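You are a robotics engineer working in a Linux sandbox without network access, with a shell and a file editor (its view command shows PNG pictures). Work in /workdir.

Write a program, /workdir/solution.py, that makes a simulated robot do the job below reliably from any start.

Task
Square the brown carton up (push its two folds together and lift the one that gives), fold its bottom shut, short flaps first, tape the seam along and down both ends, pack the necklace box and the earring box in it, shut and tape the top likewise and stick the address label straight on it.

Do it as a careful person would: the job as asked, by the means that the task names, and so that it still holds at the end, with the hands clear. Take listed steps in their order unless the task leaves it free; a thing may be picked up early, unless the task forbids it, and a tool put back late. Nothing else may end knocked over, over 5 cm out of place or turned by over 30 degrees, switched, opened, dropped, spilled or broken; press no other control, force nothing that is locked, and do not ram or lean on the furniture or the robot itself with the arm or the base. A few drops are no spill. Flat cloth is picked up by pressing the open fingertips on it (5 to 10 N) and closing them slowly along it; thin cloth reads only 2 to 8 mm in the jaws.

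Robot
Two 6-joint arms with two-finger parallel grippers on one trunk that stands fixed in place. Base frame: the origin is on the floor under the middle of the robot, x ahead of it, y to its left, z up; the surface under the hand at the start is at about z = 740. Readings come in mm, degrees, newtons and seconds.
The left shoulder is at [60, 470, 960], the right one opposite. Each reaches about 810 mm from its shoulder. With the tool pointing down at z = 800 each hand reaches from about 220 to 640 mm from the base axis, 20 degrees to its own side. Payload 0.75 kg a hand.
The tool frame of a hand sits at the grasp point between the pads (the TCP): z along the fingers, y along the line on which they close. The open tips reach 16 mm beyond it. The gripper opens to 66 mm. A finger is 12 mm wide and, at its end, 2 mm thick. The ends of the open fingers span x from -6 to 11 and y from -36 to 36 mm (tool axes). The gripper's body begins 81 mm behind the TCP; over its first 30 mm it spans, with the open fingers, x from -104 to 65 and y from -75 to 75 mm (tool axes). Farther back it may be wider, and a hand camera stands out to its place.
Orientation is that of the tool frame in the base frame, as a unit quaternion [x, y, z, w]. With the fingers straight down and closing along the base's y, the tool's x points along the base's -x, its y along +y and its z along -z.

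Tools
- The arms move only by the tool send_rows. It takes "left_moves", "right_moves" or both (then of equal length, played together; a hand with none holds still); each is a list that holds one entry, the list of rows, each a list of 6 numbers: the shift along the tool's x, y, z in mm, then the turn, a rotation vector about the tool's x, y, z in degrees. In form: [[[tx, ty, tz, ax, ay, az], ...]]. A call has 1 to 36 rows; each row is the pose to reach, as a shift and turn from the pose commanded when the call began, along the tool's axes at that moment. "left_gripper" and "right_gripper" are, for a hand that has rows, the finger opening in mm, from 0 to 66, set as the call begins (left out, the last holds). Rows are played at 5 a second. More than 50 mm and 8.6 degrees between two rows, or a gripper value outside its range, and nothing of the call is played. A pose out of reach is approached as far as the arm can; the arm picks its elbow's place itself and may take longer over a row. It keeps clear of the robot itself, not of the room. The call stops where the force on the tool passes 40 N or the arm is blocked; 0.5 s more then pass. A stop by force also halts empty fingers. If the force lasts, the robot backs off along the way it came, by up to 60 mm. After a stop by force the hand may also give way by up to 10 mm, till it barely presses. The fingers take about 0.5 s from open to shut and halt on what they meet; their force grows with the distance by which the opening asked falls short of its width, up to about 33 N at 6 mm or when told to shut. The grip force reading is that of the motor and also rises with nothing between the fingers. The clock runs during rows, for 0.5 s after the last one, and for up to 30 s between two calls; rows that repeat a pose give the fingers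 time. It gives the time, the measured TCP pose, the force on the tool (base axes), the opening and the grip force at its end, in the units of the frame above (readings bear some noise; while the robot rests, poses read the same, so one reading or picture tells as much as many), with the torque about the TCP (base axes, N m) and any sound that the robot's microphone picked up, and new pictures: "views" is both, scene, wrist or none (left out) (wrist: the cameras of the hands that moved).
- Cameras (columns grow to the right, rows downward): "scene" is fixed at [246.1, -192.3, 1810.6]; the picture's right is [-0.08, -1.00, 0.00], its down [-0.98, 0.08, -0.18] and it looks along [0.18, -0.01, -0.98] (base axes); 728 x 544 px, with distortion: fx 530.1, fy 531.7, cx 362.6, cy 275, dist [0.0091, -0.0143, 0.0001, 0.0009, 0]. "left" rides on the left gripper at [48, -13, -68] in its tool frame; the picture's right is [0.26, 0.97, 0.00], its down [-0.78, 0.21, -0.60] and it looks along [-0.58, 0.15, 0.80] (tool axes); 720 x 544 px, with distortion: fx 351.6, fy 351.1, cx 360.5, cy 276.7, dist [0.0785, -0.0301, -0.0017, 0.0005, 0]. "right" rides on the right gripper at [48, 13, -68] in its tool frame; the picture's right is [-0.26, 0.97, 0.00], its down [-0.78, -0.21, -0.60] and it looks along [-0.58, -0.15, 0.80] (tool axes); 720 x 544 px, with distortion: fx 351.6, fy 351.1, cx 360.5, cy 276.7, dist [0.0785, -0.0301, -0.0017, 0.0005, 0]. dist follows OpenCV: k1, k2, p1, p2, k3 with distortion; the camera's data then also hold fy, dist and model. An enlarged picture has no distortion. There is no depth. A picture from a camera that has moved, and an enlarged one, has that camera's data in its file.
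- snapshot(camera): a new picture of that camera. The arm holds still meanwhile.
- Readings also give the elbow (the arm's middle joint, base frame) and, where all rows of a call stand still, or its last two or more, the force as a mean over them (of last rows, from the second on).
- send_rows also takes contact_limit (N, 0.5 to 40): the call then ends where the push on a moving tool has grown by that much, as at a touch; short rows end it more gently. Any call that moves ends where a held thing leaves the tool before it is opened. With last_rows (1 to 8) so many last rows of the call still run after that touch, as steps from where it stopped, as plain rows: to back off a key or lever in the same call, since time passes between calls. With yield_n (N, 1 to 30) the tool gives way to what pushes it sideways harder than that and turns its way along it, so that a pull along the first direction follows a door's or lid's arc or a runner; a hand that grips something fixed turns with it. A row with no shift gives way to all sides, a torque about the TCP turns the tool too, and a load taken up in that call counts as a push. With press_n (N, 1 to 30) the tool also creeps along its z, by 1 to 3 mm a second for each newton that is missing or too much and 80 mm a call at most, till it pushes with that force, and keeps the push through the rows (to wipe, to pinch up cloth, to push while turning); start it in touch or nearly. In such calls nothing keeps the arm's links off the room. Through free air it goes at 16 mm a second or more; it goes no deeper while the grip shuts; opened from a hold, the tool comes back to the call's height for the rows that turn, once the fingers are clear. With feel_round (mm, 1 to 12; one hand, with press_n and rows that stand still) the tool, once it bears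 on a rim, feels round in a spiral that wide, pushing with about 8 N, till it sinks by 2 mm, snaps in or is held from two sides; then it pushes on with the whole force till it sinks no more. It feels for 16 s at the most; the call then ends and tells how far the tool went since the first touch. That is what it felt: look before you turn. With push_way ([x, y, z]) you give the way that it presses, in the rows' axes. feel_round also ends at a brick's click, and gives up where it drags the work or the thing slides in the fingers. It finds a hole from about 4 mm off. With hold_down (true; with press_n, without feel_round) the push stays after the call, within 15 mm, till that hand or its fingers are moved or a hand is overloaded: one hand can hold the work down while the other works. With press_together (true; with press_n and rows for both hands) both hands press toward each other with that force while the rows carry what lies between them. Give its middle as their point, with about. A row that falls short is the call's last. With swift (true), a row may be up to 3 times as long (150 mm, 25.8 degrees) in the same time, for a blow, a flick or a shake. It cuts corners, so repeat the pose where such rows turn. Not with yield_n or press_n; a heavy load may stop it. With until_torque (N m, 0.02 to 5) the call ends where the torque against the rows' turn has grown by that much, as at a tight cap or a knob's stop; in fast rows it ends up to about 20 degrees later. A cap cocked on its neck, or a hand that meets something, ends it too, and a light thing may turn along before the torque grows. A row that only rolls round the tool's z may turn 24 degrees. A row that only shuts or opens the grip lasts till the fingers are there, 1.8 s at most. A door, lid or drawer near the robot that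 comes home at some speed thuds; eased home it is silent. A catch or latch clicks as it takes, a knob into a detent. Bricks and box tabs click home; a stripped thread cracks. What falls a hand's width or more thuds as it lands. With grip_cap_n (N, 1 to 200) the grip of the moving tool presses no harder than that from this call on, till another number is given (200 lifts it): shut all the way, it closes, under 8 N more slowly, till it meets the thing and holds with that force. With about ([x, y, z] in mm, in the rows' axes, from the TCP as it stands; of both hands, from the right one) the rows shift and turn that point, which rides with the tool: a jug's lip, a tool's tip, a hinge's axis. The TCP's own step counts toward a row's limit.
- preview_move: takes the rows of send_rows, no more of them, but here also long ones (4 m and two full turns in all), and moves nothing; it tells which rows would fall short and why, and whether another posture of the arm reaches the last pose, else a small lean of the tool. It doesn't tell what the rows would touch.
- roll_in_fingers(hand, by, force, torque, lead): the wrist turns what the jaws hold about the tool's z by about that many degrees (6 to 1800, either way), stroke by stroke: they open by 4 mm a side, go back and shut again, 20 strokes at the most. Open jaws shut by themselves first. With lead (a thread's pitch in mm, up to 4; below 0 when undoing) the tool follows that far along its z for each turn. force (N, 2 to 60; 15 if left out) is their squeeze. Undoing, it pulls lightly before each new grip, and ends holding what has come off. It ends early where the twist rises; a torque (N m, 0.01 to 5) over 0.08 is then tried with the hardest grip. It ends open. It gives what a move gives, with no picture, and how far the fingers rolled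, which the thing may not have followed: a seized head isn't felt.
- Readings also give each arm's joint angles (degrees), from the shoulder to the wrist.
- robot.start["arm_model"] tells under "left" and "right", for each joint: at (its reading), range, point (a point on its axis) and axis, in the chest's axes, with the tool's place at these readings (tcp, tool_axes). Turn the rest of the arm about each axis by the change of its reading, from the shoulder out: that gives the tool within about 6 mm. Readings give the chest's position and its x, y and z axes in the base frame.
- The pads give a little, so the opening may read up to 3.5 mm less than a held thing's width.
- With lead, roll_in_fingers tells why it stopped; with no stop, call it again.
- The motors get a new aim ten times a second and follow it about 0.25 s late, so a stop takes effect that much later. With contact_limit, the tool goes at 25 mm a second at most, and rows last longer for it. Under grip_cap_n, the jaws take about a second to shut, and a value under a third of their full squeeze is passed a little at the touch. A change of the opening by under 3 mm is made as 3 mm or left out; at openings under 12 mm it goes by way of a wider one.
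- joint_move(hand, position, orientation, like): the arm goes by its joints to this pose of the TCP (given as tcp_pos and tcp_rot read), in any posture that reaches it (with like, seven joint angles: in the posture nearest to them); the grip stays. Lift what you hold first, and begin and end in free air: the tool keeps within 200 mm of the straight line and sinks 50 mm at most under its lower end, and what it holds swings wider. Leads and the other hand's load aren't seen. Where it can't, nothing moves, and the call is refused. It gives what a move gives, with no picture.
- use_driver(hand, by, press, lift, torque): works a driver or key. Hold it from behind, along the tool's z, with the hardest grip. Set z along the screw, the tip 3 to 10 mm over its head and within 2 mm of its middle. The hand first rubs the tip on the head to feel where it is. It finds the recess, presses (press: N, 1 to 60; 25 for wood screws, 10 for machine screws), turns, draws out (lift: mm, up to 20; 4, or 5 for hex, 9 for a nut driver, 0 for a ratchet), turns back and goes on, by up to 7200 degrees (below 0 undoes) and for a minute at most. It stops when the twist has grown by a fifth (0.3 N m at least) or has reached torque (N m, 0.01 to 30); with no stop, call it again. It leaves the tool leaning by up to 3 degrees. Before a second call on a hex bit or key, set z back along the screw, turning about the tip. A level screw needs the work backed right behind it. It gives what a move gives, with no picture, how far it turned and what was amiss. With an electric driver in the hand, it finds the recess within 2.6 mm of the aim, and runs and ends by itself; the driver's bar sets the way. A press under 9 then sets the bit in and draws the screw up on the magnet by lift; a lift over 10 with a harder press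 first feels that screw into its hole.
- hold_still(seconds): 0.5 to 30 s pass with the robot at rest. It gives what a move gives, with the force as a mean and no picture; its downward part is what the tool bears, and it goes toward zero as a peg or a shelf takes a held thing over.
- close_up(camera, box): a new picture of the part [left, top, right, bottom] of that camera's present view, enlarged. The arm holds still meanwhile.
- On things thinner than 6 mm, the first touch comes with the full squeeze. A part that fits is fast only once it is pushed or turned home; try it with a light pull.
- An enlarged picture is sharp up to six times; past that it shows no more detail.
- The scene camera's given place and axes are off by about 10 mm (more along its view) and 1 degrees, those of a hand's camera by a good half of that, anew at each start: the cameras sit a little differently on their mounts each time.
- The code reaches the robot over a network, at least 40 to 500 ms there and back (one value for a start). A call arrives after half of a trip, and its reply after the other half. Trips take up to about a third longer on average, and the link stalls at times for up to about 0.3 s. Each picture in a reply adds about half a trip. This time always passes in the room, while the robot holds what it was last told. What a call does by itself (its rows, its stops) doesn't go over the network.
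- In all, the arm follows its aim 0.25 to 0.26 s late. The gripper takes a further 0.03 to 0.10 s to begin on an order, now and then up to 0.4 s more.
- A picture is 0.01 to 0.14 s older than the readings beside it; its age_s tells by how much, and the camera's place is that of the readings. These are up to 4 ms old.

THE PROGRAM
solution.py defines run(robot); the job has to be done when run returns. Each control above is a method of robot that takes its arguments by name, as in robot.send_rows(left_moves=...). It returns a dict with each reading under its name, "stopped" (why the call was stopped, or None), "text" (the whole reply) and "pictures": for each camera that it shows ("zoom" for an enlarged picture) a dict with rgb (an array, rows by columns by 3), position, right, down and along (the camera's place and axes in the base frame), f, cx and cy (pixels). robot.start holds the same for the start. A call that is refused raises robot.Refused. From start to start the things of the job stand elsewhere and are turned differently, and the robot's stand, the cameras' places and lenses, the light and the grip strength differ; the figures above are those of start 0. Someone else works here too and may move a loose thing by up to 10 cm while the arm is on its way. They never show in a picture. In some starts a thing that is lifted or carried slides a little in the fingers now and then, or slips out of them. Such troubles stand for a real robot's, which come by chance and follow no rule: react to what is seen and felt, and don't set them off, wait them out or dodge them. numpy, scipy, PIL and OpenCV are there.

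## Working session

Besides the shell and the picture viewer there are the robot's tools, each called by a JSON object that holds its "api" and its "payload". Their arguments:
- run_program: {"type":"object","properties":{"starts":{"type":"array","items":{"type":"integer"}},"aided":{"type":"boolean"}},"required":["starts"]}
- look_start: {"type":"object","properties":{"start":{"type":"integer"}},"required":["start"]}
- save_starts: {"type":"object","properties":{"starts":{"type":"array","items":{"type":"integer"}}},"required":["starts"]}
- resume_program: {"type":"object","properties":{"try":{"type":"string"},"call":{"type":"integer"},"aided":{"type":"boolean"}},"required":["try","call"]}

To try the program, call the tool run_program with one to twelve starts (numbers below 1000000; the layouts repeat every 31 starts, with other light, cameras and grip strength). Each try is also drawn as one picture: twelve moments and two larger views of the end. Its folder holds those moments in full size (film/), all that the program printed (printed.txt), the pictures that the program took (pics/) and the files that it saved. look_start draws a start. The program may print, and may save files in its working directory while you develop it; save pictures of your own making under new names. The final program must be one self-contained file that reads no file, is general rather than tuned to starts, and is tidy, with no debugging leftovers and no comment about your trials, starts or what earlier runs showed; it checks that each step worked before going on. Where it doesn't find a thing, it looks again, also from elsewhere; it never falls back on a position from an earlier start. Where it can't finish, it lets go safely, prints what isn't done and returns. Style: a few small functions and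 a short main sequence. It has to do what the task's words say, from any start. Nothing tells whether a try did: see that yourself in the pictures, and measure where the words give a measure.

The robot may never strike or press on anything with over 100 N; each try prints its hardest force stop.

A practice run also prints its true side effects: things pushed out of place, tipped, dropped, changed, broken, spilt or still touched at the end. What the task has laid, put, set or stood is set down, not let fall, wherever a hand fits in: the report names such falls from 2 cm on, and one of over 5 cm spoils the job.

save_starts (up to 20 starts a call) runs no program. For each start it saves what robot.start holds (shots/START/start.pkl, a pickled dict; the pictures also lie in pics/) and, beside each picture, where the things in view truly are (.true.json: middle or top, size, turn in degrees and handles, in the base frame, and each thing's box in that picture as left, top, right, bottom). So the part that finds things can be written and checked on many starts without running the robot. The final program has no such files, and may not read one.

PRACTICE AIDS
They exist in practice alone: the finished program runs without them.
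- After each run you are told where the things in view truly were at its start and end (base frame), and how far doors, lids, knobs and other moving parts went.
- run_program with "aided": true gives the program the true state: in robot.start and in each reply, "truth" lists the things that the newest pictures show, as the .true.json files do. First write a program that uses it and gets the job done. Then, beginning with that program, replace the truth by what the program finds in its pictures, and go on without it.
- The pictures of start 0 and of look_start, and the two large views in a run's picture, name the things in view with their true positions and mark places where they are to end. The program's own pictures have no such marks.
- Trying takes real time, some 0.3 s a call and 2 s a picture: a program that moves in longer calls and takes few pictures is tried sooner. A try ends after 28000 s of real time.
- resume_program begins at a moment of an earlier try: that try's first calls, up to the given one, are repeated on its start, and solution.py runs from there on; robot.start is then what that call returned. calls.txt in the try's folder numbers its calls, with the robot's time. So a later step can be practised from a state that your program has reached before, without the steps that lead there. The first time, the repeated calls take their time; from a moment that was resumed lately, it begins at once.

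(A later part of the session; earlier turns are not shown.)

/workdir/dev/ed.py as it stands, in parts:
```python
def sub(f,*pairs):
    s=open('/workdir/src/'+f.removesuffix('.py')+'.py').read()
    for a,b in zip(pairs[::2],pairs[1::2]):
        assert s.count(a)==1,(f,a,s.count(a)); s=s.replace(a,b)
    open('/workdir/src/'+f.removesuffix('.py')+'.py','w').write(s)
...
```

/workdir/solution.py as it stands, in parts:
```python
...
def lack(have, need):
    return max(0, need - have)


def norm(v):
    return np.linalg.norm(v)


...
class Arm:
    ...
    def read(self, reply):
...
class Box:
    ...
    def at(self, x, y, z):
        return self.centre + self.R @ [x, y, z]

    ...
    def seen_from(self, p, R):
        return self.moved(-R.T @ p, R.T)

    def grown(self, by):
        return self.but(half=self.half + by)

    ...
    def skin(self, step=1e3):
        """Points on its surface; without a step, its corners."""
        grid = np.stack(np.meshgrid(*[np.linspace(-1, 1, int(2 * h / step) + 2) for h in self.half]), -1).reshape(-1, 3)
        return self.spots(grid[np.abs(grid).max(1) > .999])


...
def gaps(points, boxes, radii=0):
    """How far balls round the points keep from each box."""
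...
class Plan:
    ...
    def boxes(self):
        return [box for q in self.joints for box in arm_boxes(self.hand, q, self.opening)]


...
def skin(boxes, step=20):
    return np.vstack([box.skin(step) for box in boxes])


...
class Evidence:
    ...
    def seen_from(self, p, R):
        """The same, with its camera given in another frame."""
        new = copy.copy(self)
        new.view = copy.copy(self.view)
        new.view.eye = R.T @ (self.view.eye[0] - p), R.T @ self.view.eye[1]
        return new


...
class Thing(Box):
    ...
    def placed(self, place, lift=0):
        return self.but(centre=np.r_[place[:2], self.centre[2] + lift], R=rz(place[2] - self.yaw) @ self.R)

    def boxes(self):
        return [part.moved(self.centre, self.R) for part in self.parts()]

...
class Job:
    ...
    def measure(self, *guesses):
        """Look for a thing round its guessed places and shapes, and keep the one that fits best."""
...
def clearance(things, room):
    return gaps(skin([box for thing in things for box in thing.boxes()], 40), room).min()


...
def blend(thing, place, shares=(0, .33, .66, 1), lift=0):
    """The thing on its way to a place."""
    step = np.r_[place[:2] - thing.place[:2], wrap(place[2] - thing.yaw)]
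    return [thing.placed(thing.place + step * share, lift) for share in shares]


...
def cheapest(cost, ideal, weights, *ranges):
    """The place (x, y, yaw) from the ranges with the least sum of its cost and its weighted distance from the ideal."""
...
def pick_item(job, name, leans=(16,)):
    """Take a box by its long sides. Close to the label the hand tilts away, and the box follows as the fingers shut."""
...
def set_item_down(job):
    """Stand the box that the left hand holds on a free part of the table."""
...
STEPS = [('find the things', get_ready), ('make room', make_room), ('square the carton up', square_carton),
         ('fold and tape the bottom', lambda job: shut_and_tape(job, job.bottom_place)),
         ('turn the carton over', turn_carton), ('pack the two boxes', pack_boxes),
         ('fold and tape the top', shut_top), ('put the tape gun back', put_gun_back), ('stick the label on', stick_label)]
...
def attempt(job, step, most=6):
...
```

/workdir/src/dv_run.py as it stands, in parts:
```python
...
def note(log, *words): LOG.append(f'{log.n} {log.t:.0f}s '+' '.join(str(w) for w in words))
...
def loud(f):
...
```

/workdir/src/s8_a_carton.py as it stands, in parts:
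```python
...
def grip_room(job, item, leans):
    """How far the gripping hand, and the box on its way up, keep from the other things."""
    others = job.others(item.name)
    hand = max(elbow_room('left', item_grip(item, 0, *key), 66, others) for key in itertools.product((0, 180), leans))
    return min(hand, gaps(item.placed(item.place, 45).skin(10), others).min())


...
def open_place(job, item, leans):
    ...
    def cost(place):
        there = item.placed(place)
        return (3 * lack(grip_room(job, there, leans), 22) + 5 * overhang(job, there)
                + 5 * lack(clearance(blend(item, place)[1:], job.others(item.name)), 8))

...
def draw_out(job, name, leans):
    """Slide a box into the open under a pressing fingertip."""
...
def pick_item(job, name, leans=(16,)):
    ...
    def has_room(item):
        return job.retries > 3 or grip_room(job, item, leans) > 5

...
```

```bash
cd /workdir && python3 - <<'E'
exec(open('dev/ed.py').read())
sub('s8_a_carton','''    """How far the gripping hand, and the box on its way up, keep from the other things."""
    others = job.others(item.name)
''','''    """How far the gripping hand, and the box on its way up, keep from the other things. The label gets a wide berth."""
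    others = job.others(item.name) + [job.things['label feeder'].boxes()[1].grown(6)]
''',"grip_room(job, item, leans) > 5","grip_room(job, item, leans) > -1","grip_room(job, there, leans), 22)","grip_room(job, there, leans), 18)")
E
cat > src/dv_d1.py <<'E'
def under_label(job):
    f = job.things['label feeder']
    if min(norm(f.centre[:2] - p) for p in ((528, 178), (520, 235), (574, 155))) > 14: return
    global open_place
    real = open_place
    for name, y in (('earring box', 35), ('necklace box', -10), ('earring box', -5), ('necklace box', 45)):
        def go(job):
            global open_place
            item = job.things[name]
            def cost(place):
                return 9 * lack(gaps(item.placed(place).skin(8), [b for b in job.others(name)]).min(), 1) + 3 * lack(clearance(blend(item, place)[1:], job.others(name)), 1)
            x0, y0, _ = f.at(-40, y, 0)
            place = cheapest(cost, (x0, y0, 0), (1, 1, 0), x0 + np.arange(-90, 30, 4), y0 + np.arange(-40, 41, 8), [item.yaw])
            open_place = lambda *a: place
            try: draw_out(job, name, (16,))
            finally: open_place = real
        def back(job):
            it = job.things[name]
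            note(THE_LOG, 'UNDER', it.seen_from(f.centre, f.R).place, 'room', round(grip_room(job, it, (16,))))
            pick_item(job, name); set_item_down(job); job.measure(f)
        attempt(job, loud(go), 3); attempt(job, loud(back), 4)
    raise SystemError('hook done')
STEPS.insert(2, ('under label', under_label))
E
cat src/dv_b1.py | head -12; (cat src/s[0-9]_*.py src/dv_hooks.py src/dv_run.py; echo "RESUME = None; LAST = len(STEPS)+1; RECOVER = 5"; cat src/dv_b1.py src/dv_d1.py) > solution.py; python3 -m py_compile solution.py
```

```text
_lift = lift_fold
def lift_fold(bot, left, right, angles, *a):
    _lift(bot, left, right, angles, *a)
    if angles[-1] in (15, 31):
        bot.view(); T = bot.robot.last; w = T.get('left wall') or T.get('right wall') or {}
        note(bot.robot, '    sq', angles[-1], a, w.get('now'), T.get('brown carton', {}).get('centre'), 'give %.1f' % (norm(bot.left.pose[0] - bot.right.pose[0]) - norm(bot.left.aim[0] - bot.right.aim[0])),
             'felt %.1f %.1f' % (bot.left.felt, bot.right.felt), *(f'{h[0]}e{a.pose[0]-a.aim[0]}' for h, a in bot.arms.items()))
_call = Bot.call
def call(self, control, **k):
    r = _call(self, control, **k)
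    if control == 'send_rows':
        for h in SIDE:
```

{"api": "run_program", "payload": {"starts": [17,15,6,83,26,13,86,87,89,90,91,92], "aided": true}}

```text
start 17: the program ran to its end; ended at 732 s after 431 calls; force stops 0; side effects: none; picture: runs/108_start17/film.png
truly, at the start (base frame, mm): brown carton middle [387.0, -117.0, 742.0], turned -78.0 degrees; necklace box middle [365.0, 91.0, 755.0], turned -97.0 degrees; brown carton inside top [343.0, -126.0, 818.0], turned -78.0 degrees; earring box middle [361.0, 182.0, 757.0], turned 154.0 degrees; address label middle [528.0, 178.0, 815.0], turned -67.0 degrees; brown carton left bottom flap middle [297.0, -105.0, 748.0], turned to 0.0 degrees (shut 90.0, open 0.0); brown carton left wall middle [380.0, -87.0, 748.0], turned to 2.0 degrees (shut 90.0, open 0.0); brown carton front bottom flap middle [300.0, -135.0, 742.0], turned to 0.0 degrees (shut 90.0, open 0.0); brown carton left top flap middle [463.0, -69.0, 748.0], turned to 0.0 degrees (shut 90.0, open 0.0); brown carton front top flap middle [474.0, -98.0, 742.0], turned to 0.0 degrees (shut 90.0, open 0.0); brown carton back bottom flap middle [331.0, -282.0, 751.0], turned to 0.0 degrees (shut 90.0, open 0.0); brown carton back wall middle [418.0, -263.0, 751.0], turned to 178.0 degrees (shut 90.0, open 0.0); brown carton back top flap middle [505.0, -245.0, 751.0], turned to 0.0 degrees (shut 90.0, open 0.0); label feeder middle [563.0, 192.0, 777.0], turned -67.0 degrees; duster middle [386.0, 452.0, 760.0], its own corners [[372.0, 471.0, 741.0], [335.0, 380.0, 746.0], [440.0, 390.0, 741.0], [442.0, 562.0, 741.0]], 18% lying open; red tape gun middle [483.0, -457.0, 769.0], turned 9.0 degrees
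truly, at the end (base frame, mm): brown carton middle [387.0, -117.0, 742.0], turned -78.0 degrees; necklace box middle [367.0, 253.0, 755.0], turned 180.0 degrees; brown carton inside top [343.0, -126.0, 818.0], turned -78.0 degrees; earring box middle [285.0, 238.0, 757.0], turned 0.0 degrees; address label middle [528.0, 178.0, 815.0], turned -67.0 degrees
truly, parts that move: brown carton left bottom flap turns from 90 (shut) to 0 (open) degrees: 0 at the start, 0 to 0 on the way, 0 at the end; brown carton left wall turns from 90 (shut) to 0 (open) degrees: 2 at the start, 2 to 2 on the way, 2 at the end; brown carton front bottom flap turns from 90 (shut) to 0 (open) degrees: 0 at the start, 0 to 0 on the way, 0 at the end; brown carton left top flap turns from 90 (shut) to 0 (open) degrees: 0 at the start, 0 to 0 on the way, 0 at the end; brown carton front top flap turns from 90 (shut) to 0 (open) degrees: 0 at the start, 0 to 0 on the way, 0 at the end; brown carton back bottom flap turns from 90 (shut) to 0 (open) degrees: 0 at the start, 0 to 0 on the way, 0 at the end; brown carton back wall turns from 90 (shut) to 0 (open) degrees: 178 at the start, 178 to 178 on the way, 178 at the end; brown carton back top flap turns from 90 (shut) to 0 (open) degrees: 0 at the start, 0 to 0 on the way, 0 at the end
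  STOP 446s call 251 stopped in row 3 (left hand): the held thing left the tool; the commanded pose is now the 
  call 253 ['set_item_down', 'travel', 'swing', 'play']
Trying again: stopped in row 3 (left hand): the held thing left the tool.
  call 428 ['under_label']
Traceback (most recent call last):
  File "solution.py", line 2706, in wrapped
    try: return f(job)
                ~^^^^^
  File "solution.py", line 2783, in under_label
    raise SystemError('hook done')
SystemError: hook done
FAILED 2 under label SystemError('hook done')
calls 431 robot s 729 real s 776 cpu 85 MB 397

start 15: the program ran to its end; ended at 806 s after 414 calls; force stops 0; side effects: none; picture: runs/108_start15/film.png
truly, at the start (base frame, mm): brown carton middle [401.0, -67.0, 742.0], turned -97.0 degrees; necklace box middle [377.0, 185.0, 755.0], turned -130.0 degrees; brown carton inside top [357.0, -62.0, 818.0], turned -97.0 degrees; earring box middle [332.0, 294.0, 757.0], turned 110.0 degrees; address label middle [520.0, 235.0, 815.0], turned -89.0 degrees; brown carton left bottom flap middle [321.0, -27.0, 748.0], turned to 0.0 degrees (shut 90.0, open 0.0); brown carton front bottom flap middle [313.0, -56.0, 742.0], turned to 0.0 degrees (shut 90.0, open 0.0); brown carton left wall middle [405.0, -37.0, 748.0], turned to 2.0 degrees (shut 90.0, open 0.0); brown carton back bottom flap middle [294.0, -205.0, 751.0], turned to 0.0 degrees (shut 90.0, open 0.0); label feeder middle [558.0, 235.0, 777.0], turned -89.0 degrees; brown carton back wall middle [382.0, -216.0, 751.0], turned to 178.0 degrees (shut 90.0, open 0.0); brown carton left top flap middle [489.0, -48.0, 748.0], turned to 0.0 degrees (shut 90.0, open 0.0); brown carton front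 top flap middle [489.0, -79.0, 742.0], turned to 0.0 degrees (shut 90.0, open 0.0); duster middle [336.0, 502.0, 760.0], its own corners [[322.0, 521.0, 741.0], [285.0, 430.0, 746.0], [390.0, 440.0, 741.0], [392.0, 612.0, 741.0]], 18% lying open; brown carton back top flap middle [470.0, -227.0, 751.0], turned to 0.0 degrees (shut 90.0, open 0.0)
truly, at the end (base frame, mm): brown carton middle [401.0, -67.0, 742.0], turned -97.0 degrees; necklace box middle [413.0, 299.0, 755.0], turned 1.0 degrees; brown carton inside top [357.0, -62.0, 818.0], turned -97.0 degrees; earring box middle [310.0, 315.0, 757.0], turned 103.0 degrees; address label middle [520.0, 235.0, 815.0], turned -89.0 degrees
truly, parts that move: brown carton left bottom flap turns from 90 (shut) to 0 (open) degrees: 0 at the start, 0 to 0 on the way, 0 at the end; brown carton front bottom flap turns from 90 (shut) to 0 (open) degrees: 0 at the start, 0 to 0 on the way, 0 at the end; brown carton left wall turns from 90 (shut) to 0 (open) degrees: 2 at the start, 2 to 2 on the way, 2 at the end; brown carton back bottom flap turns from 90 (shut) to 0 (open) degrees: 0 at the start, 0 to 0 on the way, 0 at the end; brown carton back wall turns from 90 (shut) to 0 (open) degrees: 178 at the start, 178 to 178 on the way, 178 at the end; brown carton left top flap turns from 90 (shut) to 0 (open) degrees: 0 at the start, 0 to 0 on the way, 0 at the end; brown carton front top flap turns from 90 (shut) to 0 (open) degrees: 0 at the start, 0 to 0 on the way, 0 at the end; brown carton back top flap turns from 90 (shut) to 0 (open) degrees: 0 at the start, 0 to 0 on the way, 0 at the end
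  STOP 283s call 135 stopped in row 6 (left hand): the held thing left the tool; the commanded pose is now the 
  call 137 ['rise', 'follow', 'follow', 'play']
Trying again: stopped in row 6 (left hand): the held thing left the tool.
  call 411 ['under_label']
Traceback (most recent call last):
  File "solution.py", line 2706, in wrapped
    try: return f(job)
                ~^^^^^
  File "solution.py", line 2783, in under_label
    raise SystemError('hook done')
SystemError: hook done
FAILED 2 under label SystemError('hook done')
calls 414 robot s 801 real s 827 cpu 86 MB 397

start 6: the program ran to its end; ended at 617 s after 402 calls; force stops 0; side effects: none; picture: runs/108_start6/film.png
truly, at the start (base frame, mm): brown carton middle [396.0, -50.0, 742.0], turned -96.0 degrees; necklace box middle [390.0, 144.0, 755.0], turned -115.0 degrees; brown carton inside top [352.0, -45.0, 818.0], turned -96.0 degrees; earring box middle [321.0, 291.0, 757.0], turned 157.0 degrees; address label middle [574.0, 155.0, 815.0], turned -82.0 degrees; brown carton left bottom flap middle [315.0, -11.0, 748.0], turned to 0.0 degrees (shut 90.0, open 0.0); brown carton front bottom flap middle [308.0, -41.0, 742.0], turned to 0.0 degrees (shut 90.0, open 0.0); brown carton back bottom flap middle [292.0, -190.0, 751.0], turned to 0.0 degrees (shut 90.0, open 0.0); brown carton left wall middle [399.0, -20.0, 748.0], turned to 2.0 degrees (shut 90.0, open 0.0); brown carton back wall middle [381.0, -199.0, 751.0], turned to 178.0 degrees (shut 90.0, open 0.0); brown carton left top flap middle [484.0, -28.0, 748.0], turned to 0.0 degrees (shut 90.0, open 0.0); brown carton front top flap middle [484.0, -59.0, 742.0], turned to 0.0 degrees (shut 90.0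, open 0.0); brown carton back top flap middle [469.0, -208.0, 751.0], turned to 0.0 degrees (shut 90.0, open 0.0); label feeder middle [612.0, 161.0, 777.0], turned -82.0 degrees; duster middle [386.0, 452.0, 760.0], its own corners [[372.0, 471.0, 741.0], [335.0, 380.0, 746.0], [440.0, 390.0, 741.0], [442.0, 562.0, 741.0]], 18% lying open
truly, at the end (base frame, mm): brown carton middle [396.0, -50.0, 742.0], turned -96.0 degrees; necklace box middle [386.0, 249.0, 755.0], turned 180.0 degrees; brown carton inside top [352.0, -45.0, 818.0], turned -96.0 degrees; earring box middle [307.0, 252.0, 757.0], turned 0.0 degrees; address label middle [575.0, 155.0, 815.0], turned -82.0 degrees
truly, parts that move: brown carton left bottom flap turns from 90 (shut) to 0 (open) degrees: 0 at the start, 0 to 0 on the way, 0 at the end; brown carton front bottom flap turns from 90 (shut) to 0 (open) degrees: 0 at the start, 0 to 0 on the way, 0 at the end; brown carton back bottom flap turns from 90 (shut) to 0 (open) degrees: 0 at the start, 0 to 0 on the way, 0 at the end; brown carton left wall turns from 90 (shut) to 0 (open) degrees: 2 at the start, 2 to 2 on the way, 2 at the end; brown carton back wall turns from 90 (shut) to 0 (open) degrees: 178 at the start, 178 to 178 on the way, 178 at the end; brown carton left top flap turns from 90 (shut) to 0 (open) degrees: 0 at the start, 0 to 0 on the way, 0 at the end; brown carton front top flap turns from 90 (shut) to 0 (open) degrees: 0 at the start, 0 to 0 on the way, 0 at the end; brown carton back top flap turns from 90 (shut) to 0 (open) degrees: 0 at the start, 0 to 0 on the way, 0 at the end
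  call 399 ['under_label']
Traceback (most recent call last):
  File "solution.py", line 2706, in wrapped
    try: return f(job)
                ~^^^^^
  File "solution.py", line 2783, in under_label
    raise SystemError('hook done')
SystemError: hook done
FAILED 2 under label SystemError('hook done')
calls 402 robot s 615 real s 717 cpu 75 MB 401

start 83: the program ran to its end; ended at 2037 s after 907 calls; force stops 0; side effects: none; picture: runs/108_start83/film.png
truly, at the start (base frame, mm): brown carton middle [447.0, -250.0, 742.0], turned -85.0 degrees; necklace box middle [397.0, -26.0, 755.0], turned 73.0 degrees; brown carton inside top [403.0, -254.0, 818.0], turned -85.0 degrees; earring box middle [521.0, 131.0, 757.0], turned 166.0 degrees; address label middle [522.0, -11.0, 815.0], turned -103.0 degrees; brown carton back bottom flap middle [373.0, -408.0, 751.0], turned to 0.0 degrees (shut 90.0, open 0.0); brown carton front bottom flap middle [359.0, -258.0, 742.0], turned to 0.0 degrees (shut 90.0, open 0.0); brown carton left bottom flap middle [360.0, -228.0, 748.0], turned to 0.0 degrees (shut 90.0, open 0.0); label feeder middle [559.0, -19.0, 777.0], turned -103.0 degrees; brown carton back wall middle [462.0, -399.0, 751.0], turned to 178.0 degrees (shut 90.0, open 0.0); brown carton left wall middle [444.0, -220.0, 748.0], turned to 2.0 degrees (shut 90.0, open 0.0); brown carton left top flap middle [529.0, -212.0, 748.0], turned to 0.0 degrees (shut 90.0, open 0.0); brown carton back top flap middle [550.0, -391.0, 751.0], turned to 0.0 degrees (shut 90.0, open 0.0); brown carton front top flap middle [536.0, -242.0, 742.0], turned to 0.0 degrees (shut 90.0, open 0.0); duster middle [436.0, 352.0, 760.0], its own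 corners [[422.0, 371.0, 741.0], [385.0, 280.0, 746.0], [490.0, 290.0, 741.0], [492.0, 462.0, 741.0]], 18% lying open; red tape gun middle [542.0, -562.0, 769.0], turned 2.0 degrees
truly, at the end (base frame, mm): brown carton middle [426.0, -74.0, 792.0], turned -50.0 degrees; address label middle [396.0, -99.0, 845.0], turned -139.0 degrees; brown carton back top flap middle [341.0, -153.0, 843.0], turned to 90.2 degrees (shut 90.0, open 0.0); brown carton right top flap middle [412.0, -179.0, 839.0], turned to 90.7 degrees (shut 90.0, open 0.0)
truly, parts that move: brown carton back bottom flap turns from 90 (shut) to 0 (open) degrees: 0 at the start, -3 to 90.5 on the way, 90 at the end; brown carton front bottom flap turns from 90 (shut) to 0 (open) degrees: 0 at the start, -2.2 to 90.5 on the way, 90 at the end; brown carton left bottom flap turns from 90 (shut) to 0 (open) degrees: 0 at the start, 0 to 157.5 on the way, 89.7 at the end; brown carton back wall turns from 90 (shut) to 0 (open) degrees: 178 at the start, 45 to 178 on the way, 92.3 at the end; brown carton left wall turns from 90 (shut) to 0 (open) degrees: 2 at the start, 2 to 135 on the way, 87.7 at the end; brown carton left top flap turns from 90 (shut) to 0 (open) degrees: 0 at the start, 0 to 159.5 on the way, 96.9 at the end; brown carton back top flap turns from 90 (shut) to 0 (open) degrees: 0 at the start, -36.8 to 90.4 on the way, 90.2 at the end; brown carton front top flap turns from 90 (shut) to 0 (open) degrees: 0 at the start, -38.7 to 90.5 on the way, 90.4 at the end
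  call 317 ['shut_and_tape', 'tape_far_half', 'shut_long_flaps', 'push_flaps']
Trying again: a flap does not give way.
  SHORT 1160s call 515 ["left hand out of reach, approached as far as the arm can: row 20 (row 20: the arm can't take that pose from this posture; short by 16.0 mm and 2.0 deg"]
ALL STEPS RAN
calls 907 robot s 2033 real s 2304 cpu 188 MB 397

start 26: the program ran to its end; ended at 1775 s after 849 calls; force stops 0; side effects: none; picture: runs/108_start26/film.png
truly, at the start (base frame, mm): brown carton middle [424.0, -93.0, 742.0], turned -71.0 degrees; necklace box middle [471.0, 117.0, 755.0], turned -5.0 degrees; brown carton inside top [382.0, -108.0, 818.0], turned -71.0 degrees; earring box middle [377.0, 137.0, 757.0], turned -53.0 degrees; address label middle [573.0, 122.0, 815.0], turned -76.0 degrees; brown carton back bottom flap middle [389.0, -264.0, 751.0], turned to 0.0 degrees (shut 90.0, open 0.0); brown carton front bottom flap middle [340.0, -123.0, 742.0], turned to 0.0 degrees (shut 90.0, open 0.0); brown carton back wall middle [473.0, -235.0, 751.0], turned to 178.0 degrees (shut 90.0, open 0.0); brown carton left bottom flap middle [334.0, -93.0, 748.0], turned to 0.0 degrees (shut 90.0, open 0.0); brown carton left wall middle [414.0, -65.0, 748.0], turned to 2.0 degrees (shut 90.0, open 0.0); brown carton back top flap middle [557.0, -206.0, 751.0], turned to 0.0 degrees (shut 90.0, open 0.0); brown carton front top flap middle [508.0, -64.0, 742.0], turned to 0.0 degrees (shut 90.0, open 0.0); brown carton left top flap middle [495.0, -37.0, 748.0], turned to 0.0 degrees (shut 90.0, open 0.0); duster middle [436.0, 402.0, 760.0], its own corners [[422.0, 421.0, 741.0], [385.0, 330.0, 746.0], [490.0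, 340.0, 741.0], [492.0, 512.0, 741.0]], 18% lying open; label feeder middle [609.0, 131.0, 777.0], turned -76.0 degrees
truly, at the end (base frame, mm): brown carton middle [486.0, 1.0, 792.0], turned -53.0 degrees; address label middle [459.0, -22.0, 845.0], turned -143.0 degrees
truly, parts that move: brown carton back bottom flap turns from 90 (shut) to 0 (open) degrees: 0 at the start, -3.9 to 90.6 on the way, 89.9 at the end; brown carton front bottom flap turns from 90 (shut) to 0 (open) degrees: 0 at the start, -2.3 to 90.6 on the way, 90 at the end; brown carton back wall turns from 90 (shut) to 0 (open) degrees: 178 at the start, 45 to 178 on the way, 92 at the end; brown carton left bottom flap turns from 90 (shut) to 0 (open) degrees: 0 at the start, 0 to 158.7 on the way, 89.7 at the end; brown carton left wall turns from 90 (shut) to 0 (open) degrees: 2 at the start, 2 to 135 on the way, 88 at the end; brown carton back top flap turns from 90 (shut) to 0 (open) degrees: 0 at the start, -36.2 to 90.4 on the way, 90.3 at the end; brown carton front top flap turns from 90 (shut) to 0 (open) degrees: 0 at the start, -40.1 to 90.5 on the way, 90.4 at the end; brown carton left top flap turns from 90 (shut) to 0 (open) degrees: 0 at the start, 0 to 159.2 on the way, 96.6 at the end
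ALL STEPS RAN
calls 849 robot s 1772 real s 2031 cpu 163 MB 397

start 13: the program ran to its end; ended at 719 s after 480 calls; force stops 1, the hardest at 40 N; side effects: none; picture: runs/108_start13/film.png
truly, at the start (base frame, mm): brown carton middle [427.0, -158.0, 742.0], turned -87.0 degrees; necklace box middle [468.0, 36.0, 755.0], turned 142.0 degrees; brown carton inside top [382.0, -160.0, 818.0], turned -87.0 degrees; earring box middle [361.0, 168.0, 757.0], turned 55.0 degrees; address label middle [573.0, 146.0, 815.0], turned -88.0 degrees; brown carton left bottom flap middle [340.0, -132.0, 748.0], turned to 0.0 degrees (shut 90.0, open 0.0); brown carton front bottom flap middle [338.0, -163.0, 742.0], turned to 0.0 degrees (shut 90.0, open 0.0); brown carton left wall middle [425.0, -128.0, 748.0], turned to 2.0 degrees (shut 90.0, open 0.0); label feeder middle [611.0, 147.0, 777.0], turned -88.0 degrees; brown carton back bottom flap middle [345.0, -312.0, 751.0], turned to 0.0 degrees (shut 90.0, open 0.0); brown carton back wall middle [434.0, -308.0, 751.0], turned to 178.0 degrees (shut 90.0, open 0.0); brown carton left top flap middle [510.0, -124.0, 748.0], turned to 0.0 degrees (shut 90.0, open 0.0); duster middle [436.0, 402.0, 760.0], its own corners [[422.0, 421.0, 741.0], [385.0, 330.0, 746.0], [490.0, 340.0, 741.0], [492.0, 512.0, 741.0]], 18% lying open; brown carton front top flap middle [515.0, -154.0, 742.0], turned to 0.0 degrees (shut 90.0, open 0.0); brown carton back top flap middle [523.0, -304.0, 751.0], turned to 0.0 degrees (shut 90.0, open 0.0)
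truly, at the end (base frame, mm): brown carton middle [427.0, -158.0, 742.0], turned -87.0 degrees; necklace box middle [397.0, 211.0, 755.0], turned -90.0 degrees; brown carton inside top [382.0, -160.0, 818.0], turned -87.0 degrees; earring box middle [519.0, 207.0, 757.0], turned 92.0 degrees; address label middle [573.0, 146.0, 815.0], turned -88.0 degrees
truly, parts that move: brown carton left bottom flap turns from 90 (shut) to 0 (open) degrees: 0 at the start, 0 to 0 on the way, 0 at the end; brown carton front bottom flap turns from 90 (shut) to 0 (open) degrees: 0 at the start, 0 to 0 on the way, 0 at the end; brown carton left wall turns from 90 (shut) to 0 (open) degrees: 2 at the start, 2 to 2 on the way, 2 at the end; brown carton back bottom flap turns from 90 (shut) to 0 (open) degrees: 0 at the start, 0 to 0 on the way, 0 at the end; brown carton back wall turns from 90 (shut) to 0 (open) degrees: 178 at the start, 178 to 178 on the way, 178 at the end; brown carton left top flap turns from 90 (shut) to 0 (open) degrees: 0 at the start, 0 to 0 on the way, 0 at the end; brown carton front top flap turns from 90 (shut) to 0 (open) degrees: 0 at the start, 0 to 0 on the way, 0 at the end; brown carton back top flap turns from 90 (shut) to 0 (open) degrees: 0 at the start, 0 to 0 on the way, 0 at the end
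  STOP 574s call 365 stopped in row 36 (left hand): the force on the tool passed its limit at 40 N (the reading
  call 367 ['go', 'follow', 'follow', 'play']
Trying again: stopped in row 36 (left hand): the force on the tool passed its limit at 40 N (the readings are from after the stop).
  call 420 ['back', 'pick_item']
Trying again: the necklace box is not between the fingers.
  call 477 ['under_label']
Traceback (most recent call last):
  File "solution.py", line 2706, in wrapped
    try: return f(job)
                ~^^^^^
  File "solution.py", line 2783, in under_label
    raise SystemError('hook done')
SystemError: hook done
FAILED 2 under label SystemError('hook done')
calls 480 robot s 717 real s 798 cpu 96 MB 401

start 86: the program ran to its end; ended at 1637 s after 799 calls; force stops 0; side effects: none; picture: runs/108_start86/film.png
truly, at the start (base frame, mm): brown carton middle [406.0, -10.0, 742.0], turned -68.0 degrees; necklace box middle [398.0, 215.0, 755.0], turned 90.0 degrees; brown carton inside top [365.0, -26.0, 818.0], turned -68.0 degrees; earring box middle [417.0, 301.0, 757.0], turned -179.0 degrees; address label middle [543.0, 224.0, 815.0], turned -76.0 degrees; brown carton front bottom flap middle [324.0, -43.0, 742.0], turned to 0.0 degrees (shut 90.0, open 0.0); brown carton left bottom flap middle [316.0, -13.0, 748.0], turned to 0.0 degrees (shut 90.0, open 0.0); brown carton back bottom flap middle [379.0, -182.0, 751.0], turned to 0.0 degrees (shut 90.0, open 0.0); brown carton left wall middle [395.0, 18.0, 748.0], turned to 2.0 degrees (shut 90.0, open 0.0); brown carton back wall middle [462.0, -149.0, 751.0], turned to 178.0 degrees (shut 90.0, open 0.0); brown carton left top flap middle [474.0, 50.0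, 748.0], turned to 0.0 degrees (shut 90.0, open 0.0); brown carton front top flap middle [489.0, 23.0, 742.0], turned to 0.0 degrees (shut 90.0, open 0.0); brown carton back top flap middle [544.0, -116.0, 751.0], turned to 0.0 degrees (shut 90.0, open 0.0); label feeder middle [580.0, 233.0, 777.0], turned -76.0 degrees; duster middle [385.0, 502.0, 760.0], its own corners [[372.0, 521.0, 741.0], [334.0, 430.0, 746.0], [440.0, 441.0, 741.0], [441.0, 612.0, 741.0]], 18% lying open; carton leaflet middle [691.0, -89.0, 873.0], turned -78.0 degrees
truly, at the end (base frame, mm): brown carton middle [460.0, 38.0, 792.0], turned -47.0 degrees; address label middle [434.0, 16.0, 845.0], turned -137.0 degrees
truly, parts that move: brown carton front bottom flap turns from 90 (shut) to 0 (open) degrees: 0 at the start, -2.2 to 90.7 on the way, 90 at the end; brown carton left bottom flap turns from 90 (shut) to 0 (open) degrees: 0 at the start, 0 to 158.6 on the way, 89.7 at the end; brown carton back bottom flap turns from 90 (shut) to 0 (open) degrees: 0 at the start, -3.5 to 90.8 on the way, 90 at the end; brown carton left wall turns from 90 (shut) to 0 (open) degrees: 2 at the start, 2 to 135 on the way, 89 at the end; brown carton back wall turns from 90 (shut) to 0 (open) degrees: 178 at the start, 45 to 178 on the way, 91 at the end; brown carton left top flap turns from 90 (shut) to 0 (open) degrees: 0 at the start, 0 to 144 on the way, 89.9 at the end; brown carton front top flap turns from 90 (shut) to 0 (open) degrees: 0 at the start, -35.9 to 90.3 on the way, 90.2 at the end; brown carton back top flap turns from 90 (shut) to 0 (open) degrees: 0 at the start, -39.2 to 90.3 on the way, 90.2 at the end
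  STOP 530s call 263 stopped in row 2 (right hand): the held thing left the tool; the commanded pose is now the
  SHORT 900s call 428 ["left hand out of reach, approached as far as the arm can: row 18 (row 18: the arm can't take that pose from this posture; short by 12.0 mm and 2.0 deg"]
ALL STEPS RAN
calls 799 robot s 1634 real s 1918 cpu 152 MB 397

start 87: the program ran to its end; ended at 1972 s after 838 calls; force stops 0; side effects: none; picture: runs/108_start87/film.png
truly, at the start (base frame, mm): brown carton middle [367.0, -68.0, 742.0], turned -68.0 degrees; necklace box middle [388.0, 177.0, 755.0], turned -49.0 degrees; brown carton inside top [326.0, -85.0, 818.0], turned -68.0 degrees; earring box middle [313.0, 322.0, 757.0], turned 32.0 degrees; address label middle [551.0, 129.0, 815.0], turned -102.0 degrees; brown carton left bottom flap middle [277.0, -72.0, 748.0], turned to 0.0 degrees (shut 90.0, open 0.0); brown carton left wall middle [356.0, -40.0, 748.0], turned to 2.0 degrees (shut 90.0, open 0.0); brown carton front bottom flap middle [285.0, -101.0, 742.0], turned to 0.0 degrees (shut 90.0, open 0.0); brown carton left top flap middle [435.0, -8.0, 748.0], turned to 0.0 degrees (shut 90.0, open 0.0); label feeder middle [588.0, 121.0, 777.0], turned -102.0 degrees; brown carton front top flap middle [450.0, -34.0, 742.0], turned to 0.0 degrees (shut 90.0, open 0.0); brown carton back bottom flap middle [341.0, -240.0, 751.0], turned to 0.0 degrees (shut 90.0, open 0.0); brown carton back wall middle [424.0, -207.0, 751.0], turned to 178.0 degrees (shut 90.0, open 0.0); duster middle [386.0, 502.0, 760.0], its own corners [[372.0, 521.0, 741.0], [335.0, 430.0, 746.0], [440.0, 440.0, 741.0], [442.0, 612.0, 741.0]], 18% lying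 open; brown carton back top flap middle [506.0, -173.0, 751.0], turned to 0.0 degrees (shut 90.0, open 0.0)
truly, at the end (base frame, mm): brown carton middle [464.0, 14.0, 792.0], turned -47.0 degrees; address label middle [435.0, -11.0, 846.0], turned -137.0 degrees
truly, parts that move: brown carton left bottom flap turns from 90 (shut) to 0 (open) degrees: 0 at the start, 0 to 160 on the way, 89.7 at the end; brown carton left wall turns from 90 (shut) to 0 (open) degrees: 2 at the start, 2 to 135 on the way, 87.8 at the end; brown carton front bottom flap turns from 90 (shut) to 0 (open) degrees: 0 at the start, -2.3 to 90.5 on the way, 90 at the end; brown carton left top flap turns from 90 (shut) to 0 (open) degrees: 0 at the start, 0 to 144 on the way, 89.9 at the end; brown carton front top flap turns from 90 (shut) to 0 (open) degrees: 0 at the start, -39.4 to 90.3 on the way, 90.2 at the end; brown carton back bottom flap turns from 90 (shut) to 0 (open) degrees: 0 at the start, -3.8 to 90.5 on the way, 90 at the end; brown carton back wall turns from 90 (shut) to 0 (open) degrees: 178 at the start, 45 to 178 on the way, 92.2 at the end; brown carton back top flap turns from 90 (shut) to 0 (open) degrees: 0 at the start, -39.1 to 90.3 on the way, 90.2 at the end
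  STOP 695s call 303 stopped in row 2 (right hand): the held thing left the tool; the commanded pose is now the
ALL STEPS RAN
calls 838 robot s 1968 real s 2200 cpu 160 MB 398

start 89: the program ran to its end; ended at 2129 s after 948 calls; force stops 0; side effects: none; picture: runs/108_start89/film.png
truly, at the start (base frame, mm): brown carton middle [416.0, -67.0, 742.0], turned -83.0 degrees; necklace box middle [344.0, 121.0, 755.0], turned 130.0 degrees; brown carton inside top [372.0, -73.0, 818.0], turned -83.0 degrees; earring box middle [309.0, 247.0, 757.0], turned 113.0 degrees; address label middle [514.0, 252.0, 815.0], turned -120.0 degrees; brown carton back wall middle [436.0, -216.0, 751.0], turned to 178.0 degrees (shut 90.0, open 0.0); brown carton left wall middle [412.0, -37.0, 748.0], turned to 2.0 degrees (shut 90.0, open 0.0); label feeder middle [547.0, 233.0, 777.0], turned -120.0 degrees; brown carton front bottom flap middle [328.0, -79.0, 742.0], turned to 0.0 degrees (shut 90.0, open 0.0); brown carton left bottom flap middle [328.0, -48.0, 748.0], turned to 0.0 degrees (shut 90.0, open 0.0); brown carton back bottom flap middle [348.0, -227.0, 751.0], turned to 0.0 degrees (shut 90.0, open 0.0); brown carton front top flap middle [504.0, -56.0, 742.0], turned to 0.0 degrees (shut 90.0, open 0.0); brown carton left top flap middle [497.0, -26.0, 748.0], turned to 0.0 degrees (shut 90.0, open 0.0); brown carton back top flap middle [524.0, -204.0, 751.0], turned to 0.0 degrees (shut 90.0, open 0.0); carton leaflet middle [697.0, -99.0, 873.0], turned -81.0 degrees; duster middle [385.0, 552.0, 760.0], its own corners [[372.0, 571.0, 741.0], [334.0, 480.0, 746.0], [440.0, 491.0, 741.0], [441.0, 662.0, 741.0]], 18% lying open
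truly, at the end (base frame, mm): brown carton middle [456.0, 10.0, 792.0], turned -48.0 degrees; address label middle [426.0, -18.0, 845.0], turned -137.0 degrees
truly, parts that move: brown carton back wall turns from 90 (shut) to 0 (open) degrees: 178 at the start, 45 to 178 on the way, 91.8 at the end; brown carton left wall turns from 90 (shut) to 0 (open) degrees: 2 at the start, 2 to 135 on the way, 88.2 at the end; brown carton front bottom flap turns from 90 (shut) to 0 (open) degrees: 0 at the start, -2.5 to 90.6 on the way, 90 at the end; brown carton left bottom flap turns from 90 (shut) to 0 (open) degrees: 0 at the start, 0 to 160.1 on the way, 89.7 at the end; brown carton back bottom flap turns from 90 (shut) to 0 (open) degrees: 0 at the start, -3.8 to 90.6 on the way, 90 at the end; brown carton front top flap turns from 90 (shut) to 0 (open) degrees: 0 at the start, -36.8 to 90.5 on the way, 90.4 at the end; brown carton left top flap turns from 90 (shut) to 0 (open) degrees: 0 at the start, 0 to 160.1 on the way, 97.4 at the end; brown carton back top flap turns from 90 (shut) to 0 (open) degrees: 0 at the start, -39.7 to 90.4 on the way, 90.2 at the end
  STOP 541s call 253 stopped in row 2 (right hand): the held thing left the tool; the commanded pose is now the
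  call 416 ['shut_and_tape']
Trying again: a part of the seam has no tape.
  STOP 1594s call 707 stopped in row 1 (right hand): the held thing left the tool; the commanded pose is now the
ALL STEPS RAN
calls 948 robot s 2124 real s 2388 cpu 177 MB 402

start 90: the program ran to its end; ended at 3613 s after 2085 calls; force stops 0; side effects: none; picture: runs/108_start90/film.png
truly, at the start (base frame, mm): brown carton middle [405.0, -78.0, 742.0], turned -81.0 degrees; necklace box middle [316.0, 142.0, 755.0], turned 155.0 degrees; brown carton inside top [361.0, -85.0, 818.0], turned -81.0 degrees; earring box middle [445.0, 137.0, 757.0], turned -52.0 degrees; address label middle [586.0, 148.0, 815.0], turned -69.0 degrees; brown carton back wall middle [428.0, -226.0, 751.0], turned to 178.0 degrees (shut 90.0, open 0.0); brown carton back bottom flap middle [340.0, -240.0, 751.0], turned to 0.0 degrees (shut 90.0, open 0.0); brown carton front bottom flap middle [317.0, -91.0, 742.0], turned to 0.0 degrees (shut 90.0, open 0.0); brown carton left wall middle [401.0, -48.0, 748.0], turned to 2.0 degrees (shut 90.0, open 0.0); brown carton left bottom flap middle [317.0, -61.0, 748.0], turned to 0.0 degrees (shut 90.0, open 0.0); brown carton back top flap middle [516.0, -213.0, 751.0], turned to 0.0 degrees (shut 90.0, open 0.0); brown carton front top flap middle [493.0, -64.0, 742.0], turned to 0.0 degrees (shut 90.0, open 0.0); brown carton left top flap middle [485.0, -35.0, 748.0], turned to 0.0 degrees (shut 90.0, open 0.0); red tape gun middle [457.0, -449.0, 769.0], turned 7.0 degrees; label feeder middle [621.0, 161.0, 777.0], turned -69.0 degrees; duster middle [386.0, 452.0, 760.0], its own corners [[372.0, 471.0, 741.0], [335.0, 380.0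, 746.0], [440.0, 390.0, 741.0], [442.0, 562.0, 741.0]], 18% lying open
truly, at the end (base frame, mm): brown carton middle [451.0, 4.0, 792.0], turned -52.0 degrees; address label middle [417.0, -17.0, 845.0], turned -142.0 degrees
truly, parts that move: brown carton back wall turns from 90 (shut) to 0 (open) degrees: 178 at the start, 45 to 178 on the way, 91.8 at the end; brown carton back bottom flap turns from 90 (shut) to 0 (open) degrees: 0 at the start, -5 to 90.5 on the way, 90 at the end; brown carton front bottom flap turns from 90 (shut) to 0 (open) degrees: 0 at the start, -2.2 to 90.5 on the way, 90 at the end; brown carton left wall turns from 90 (shut) to 0 (open) degrees: 2 at the start, 2 to 135 on the way, 88.2 at the end; brown carton left bottom flap turns from 90 (shut) to 0 (open) degrees: 0 at the start, 0 to 160.1 on the way, 89.7 at the end; brown carton back top flap turns from 90 (shut) to 0 (open) degrees: 0 at the start, -38.1 to 90.5 on the way, 90.3 at the end; brown carton front top flap turns from 90 (shut) to 0 (open) degrees: 0 at the start, -41.1 to 90.4 on the way, 90.3 at the end; brown carton left top flap turns from 90 (shut) to 0 (open) degrees: 0 at the start, 0 to 144 on the way, 90.1 at the end
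arring box is not between the fingers.
  call 577 ['back', 'pick_item']
Trying again: the earring box is not between the fingers.
  call 610 ['back', 'pick_item']
  call 614 ['under_label', 'attempt', 'back', 'pick_item']
Trying again: the earring box is not between the fingers.
  call 679 ['back', 'pick_item']
Trying again: the earring box is not between the fingers.
  call 718 ['back', 'pick_item']
Trying again: the earring box is not between the fingers.
  call 758 ['back', 'pick_item']
Trying again: the earring box is not between the fingers.
  call 793 ['back', 'pick_item']
  call 797 ['under_label', 'attempt', 'back', 'pick_item']
Trying again: the earring box is not between the fingers.
  call 861 ['back', 'pick_item']
Trying again: the earring box is not between the fingers.
  call 894 ['back', 'pick_item']
Trying again: the earring box is not between the fingers.
  call 929 ['back', 'pick_item']
Trying again: the earring box is not between the fingers.
  call 954 ['back', 'pick_item', 'engage', 'planner']
  call 957 ['back', 'pick_item', 'engage', 'planner']
Trying again: the earring box has moved.
  call 1027 ['back', 'pick_item']
Trying again: the earring box is not between the fingers.
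  call 1058 ['back', 'pick_item']
Trying again: the earring box is not between the fingers.
  call 1094 ['back', 'pick_item']
Trying again: the earring box is not between the fingers.
  call 1129 ['back', 'pick_item']
  call 1133 ['under_label', 'attempt', 'back', 'pick_item']
Trying again: the earring box is not between the fingers.
  call 1206 ['back', 'pick_item']
Trying again: the earring box is not between the fingers.
  call 1245 ['back', 'pick_item']
Trying again: the earring box is not between the fingers.
  call 1295 ['back', 'pick_item', 'engage']
Trying again: the earring box does not keep still.
  call 1329 ['back', 'pick_item', 'engage']
  call 1332 ['attempt', 'back', 'pick_item', 'engage']
Trying again: the earring box does not keep still.
  STOP 2340s call 1459 stopped in row 2 (right hand): the held thing left the tool; the commanded pose is now the
  STOP 2381s call 1476 stopped in row 2 (right hand): the held thing left the tool; the commanded pose is now the
  call 1747 ['pack_boxes', 'pack_item', 'pick_item', 'engage']
Trying again: the earring box does not keep still.
  call 1790 ['pack_boxes', 'pack_item', 'pick_item']
Trying again: the earring box is not between the fingers.
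ALL STEPS RAN
calls 2085 robot s 3611 real s 3845 cpu 471 MB 398

start 91: the program ran to its end; ended at 1621 s after 833 calls; force stops 0; side effects: none; picture: runs/108_start91/film.png
truly, at the start (base frame, mm): brown carton middle [471.0, -64.0, 742.0], turned -99.0 degrees; necklace box middle [466.0, 141.0, 755.0], turned -157.0 degrees; brown carton inside top [427.0, -57.0, 818.0], turned -99.0 degrees; earring box middle [449.0, 306.0, 757.0], turned -95.0 degrees; address label middle [591.0, 161.0, 815.0], turned -63.0 degrees; brown carton left bottom flap middle [392.0, -21.0, 748.0], turned to 0.0 degrees (shut 90.0, open 0.0); brown carton front bottom flap middle [383.0, -50.0, 742.0], turned to 0.0 degrees (shut 90.0, open 0.0); label feeder middle [625.0, 178.0, 777.0], turned -63.0 degrees; brown carton back bottom flap middle [359.0, -198.0, 751.0], turned to 0.0 degrees (shut 90.0, open 0.0); brown carton left wall middle [476.0, -35.0, 748.0], turned to 2.0 degrees (shut 90.0, open 0.0); brown carton back wall middle [447.0, -212.0, 751.0], turned to 178.0 degrees (shut 90.0, open 0.0); duster middle [436.0, 502.0, 760.0], its own corners [[422.0, 521.0, 741.0], [385.0, 430.0, 746.0], [490.0, 440.0, 741.0], [492.0, 612.0, 741.0]], 18% lying open; brown carton left top flap middle [559.0, -48.0, 748.0], turned to 0.0 degrees (shut 90.0, open 0.0); brown carton front top flap middle [558.0, -79.0, 742.0], turned to 0.0 degrees (shut 90.0, open 0.0); brown carton back top flap middle [534.0, -227.0, 751.0], turned to 0.0 degrees (shut 90.0, open 0.0)
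truly, at the end (base frame, mm): brown carton middle [464.0, 36.0, 792.0], turned -50.0 degrees; address label middle [432.0, 11.0, 845.0], turned -140.0 degrees
truly, parts that move: brown carton left bottom flap turns from 90 (shut) to 0 (open) degrees: 0 at the start, 0 to 159 on the way, 89.7 at the end; brown carton front bottom flap turns from 90 (shut) to 0 (open) degrees: 0 at the start, -2.2 to 90.5 on the way, 90 at the end; brown carton back bottom flap turns from 90 (shut) to 0 (open) degrees: 0 at the start, -3.5 to 90.6 on the way, 90 at the end; brown carton left wall turns from 90 (shut) to 0 (open) degrees: 2 at the start, 2 to 135 on the way, 88.6 at the end; brown carton back wall turns from 90 (shut) to 0 (open) degrees: 178 at the start, 45 to 178 on the way, 91.4 at the end; brown carton left top flap turns from 90 (shut) to 0 (open) degrees: 0 at the start, -0.1 to 143.8 on the way, 90.7 at the end; brown carton front top flap turns from 90 (shut) to 0 (open) degrees: 0 at the start, -37 to 90.4 on the way, 90.3 at the end; brown carton back top flap turns from 90 (shut) to 0 (open) degrees: 0 at the start, -39.6 to 90.5 on the way, 90.4 at the end
  STOP 488s call 273 stopped in row 2 (right hand): the held thing left the tool; the commanded pose is now the
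  STOP 525s call 290 stopped in row 2 (right hand): the held thing left the tool; the commanded pose is now the
  STOP 1159s call 598 stopped in row 2 (right hand): the held thing left the tool; the commanded pose is now the
ALL STEPS RAN
calls 833 robot s 1619 real s 1910 cpu 155 MB 397

start 92: the program ran to its end; ended at 1904 s after 948 calls; force stops 0; side effects: none; picture: runs/108_start92/film.png
truly, at the start (base frame, mm): brown carton middle [423.0, -121.0, 742.0], turned -80.0 degrees; necklace box middle [436.0, 101.0, 755.0], turned 70.0 degrees; brown carton inside top [379.0, -129.0, 818.0], turned -80.0 degrees; earring box middle [419.0, 248.0, 757.0], turned 75.0 degrees; address label middle [538.0, 160.0, 815.0], turned -90.0 degrees; brown carton left bottom flap middle [334.0, -107.0, 748.0], turned to 0.0 degrees (shut 90.0, open 0.0); brown carton front bottom flap middle [336.0, -137.0, 742.0], turned to 0.0 degrees (shut 90.0, open 0.0); label feeder middle [576.0, 160.0, 777.0], turned -90.0 degrees; brown carton left wall middle [418.0, -92.0, 748.0], turned to 2.0 degrees (shut 90.0, open 0.0); brown carton left top flap middle [501.0, -76.0, 748.0], turned to 0.0 degrees (shut 90.0, open 0.0); brown carton back bottom flap middle [362.0, -285.0, 751.0], turned to 0.0 degrees (shut 90.0, open 0.0); brown carton front top flap middle [510.0, -105.0, 742.0], turned to 0.0 degrees (shut 90.0, open 0.0); brown carton back wall middle [450.0, -269.0, 751.0], turned to 178.0 degrees (shut 90.0, open 0.0); duster middle [386.0, 452.0, 760.0], its own corners [[372.0, 471.0, 741.0], [335.0, 380.0, 746.0], [440.0, 390.0, 741.0], [442.0, 562.0, 741.0]], 18% lying open; brown carton back top flap middle [537.0, -253.0, 751.0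], turned to 0.0 degrees (shut 90.0, open 0.0)
truly, at the end (base frame, mm): brown carton middle [456.0, 5.0, 792.0], turned -51.0 degrees; address label middle [428.0, -22.0, 845.0], turned -140.0 degrees
truly, parts that move: brown carton left bottom flap turns from 90 (shut) to 0 (open) degrees: 0 at the start, 0 to 156.9 on the way, 89.7 at the end; brown carton front bottom flap turns from 90 (shut) to 0 (open) degrees: 0 at the start, -2.3 to 90.5 on the way, 90 at the end; brown carton left wall turns from 90 (shut) to 0 (open) degrees: 2 at the start, 2 to 135 on the way, 88.3 at the end; brown carton left top flap turns from 90 (shut) to 0 (open) degrees: 0 at the start, 0 to 160.4 on the way, 97.5 at the end; brown carton back bottom flap turns from 90 (shut) to 0 (open) degrees: 0 at the start, -3.6 to 90.6 on the way, 90 at the end; brown carton front top flap turns from 90 (shut) to 0 (open) degrees: 0 at the start, -34.8 to 90.6 on the way, 90.5 at the end; brown carton back wall turns from 90 (shut) to 0 (open) degrees: 178 at the start, 45 to 178 on the way, 91.7 at the end; brown carton back top flap turns from 90 (shut) to 0 (open) degrees: 0 at the start, -38.4 to 90.4 on the way, 90.3 at the end
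  STOP 540s call 291 stopped in row 2 (right hand): the held thing left the tool; the commanded pose is now the
  STOP 1259s call 618 stopped in row 2 (right hand): the held thing left the tool; the commanded pose is now the
  call 760 ['shut_top', 'shut_and_tape']
Trying again: a part of the seam has no tape.
ALL STEPS RAN
calls 948 robot s 1902 real s 2229 cpu 171 MB 397
```

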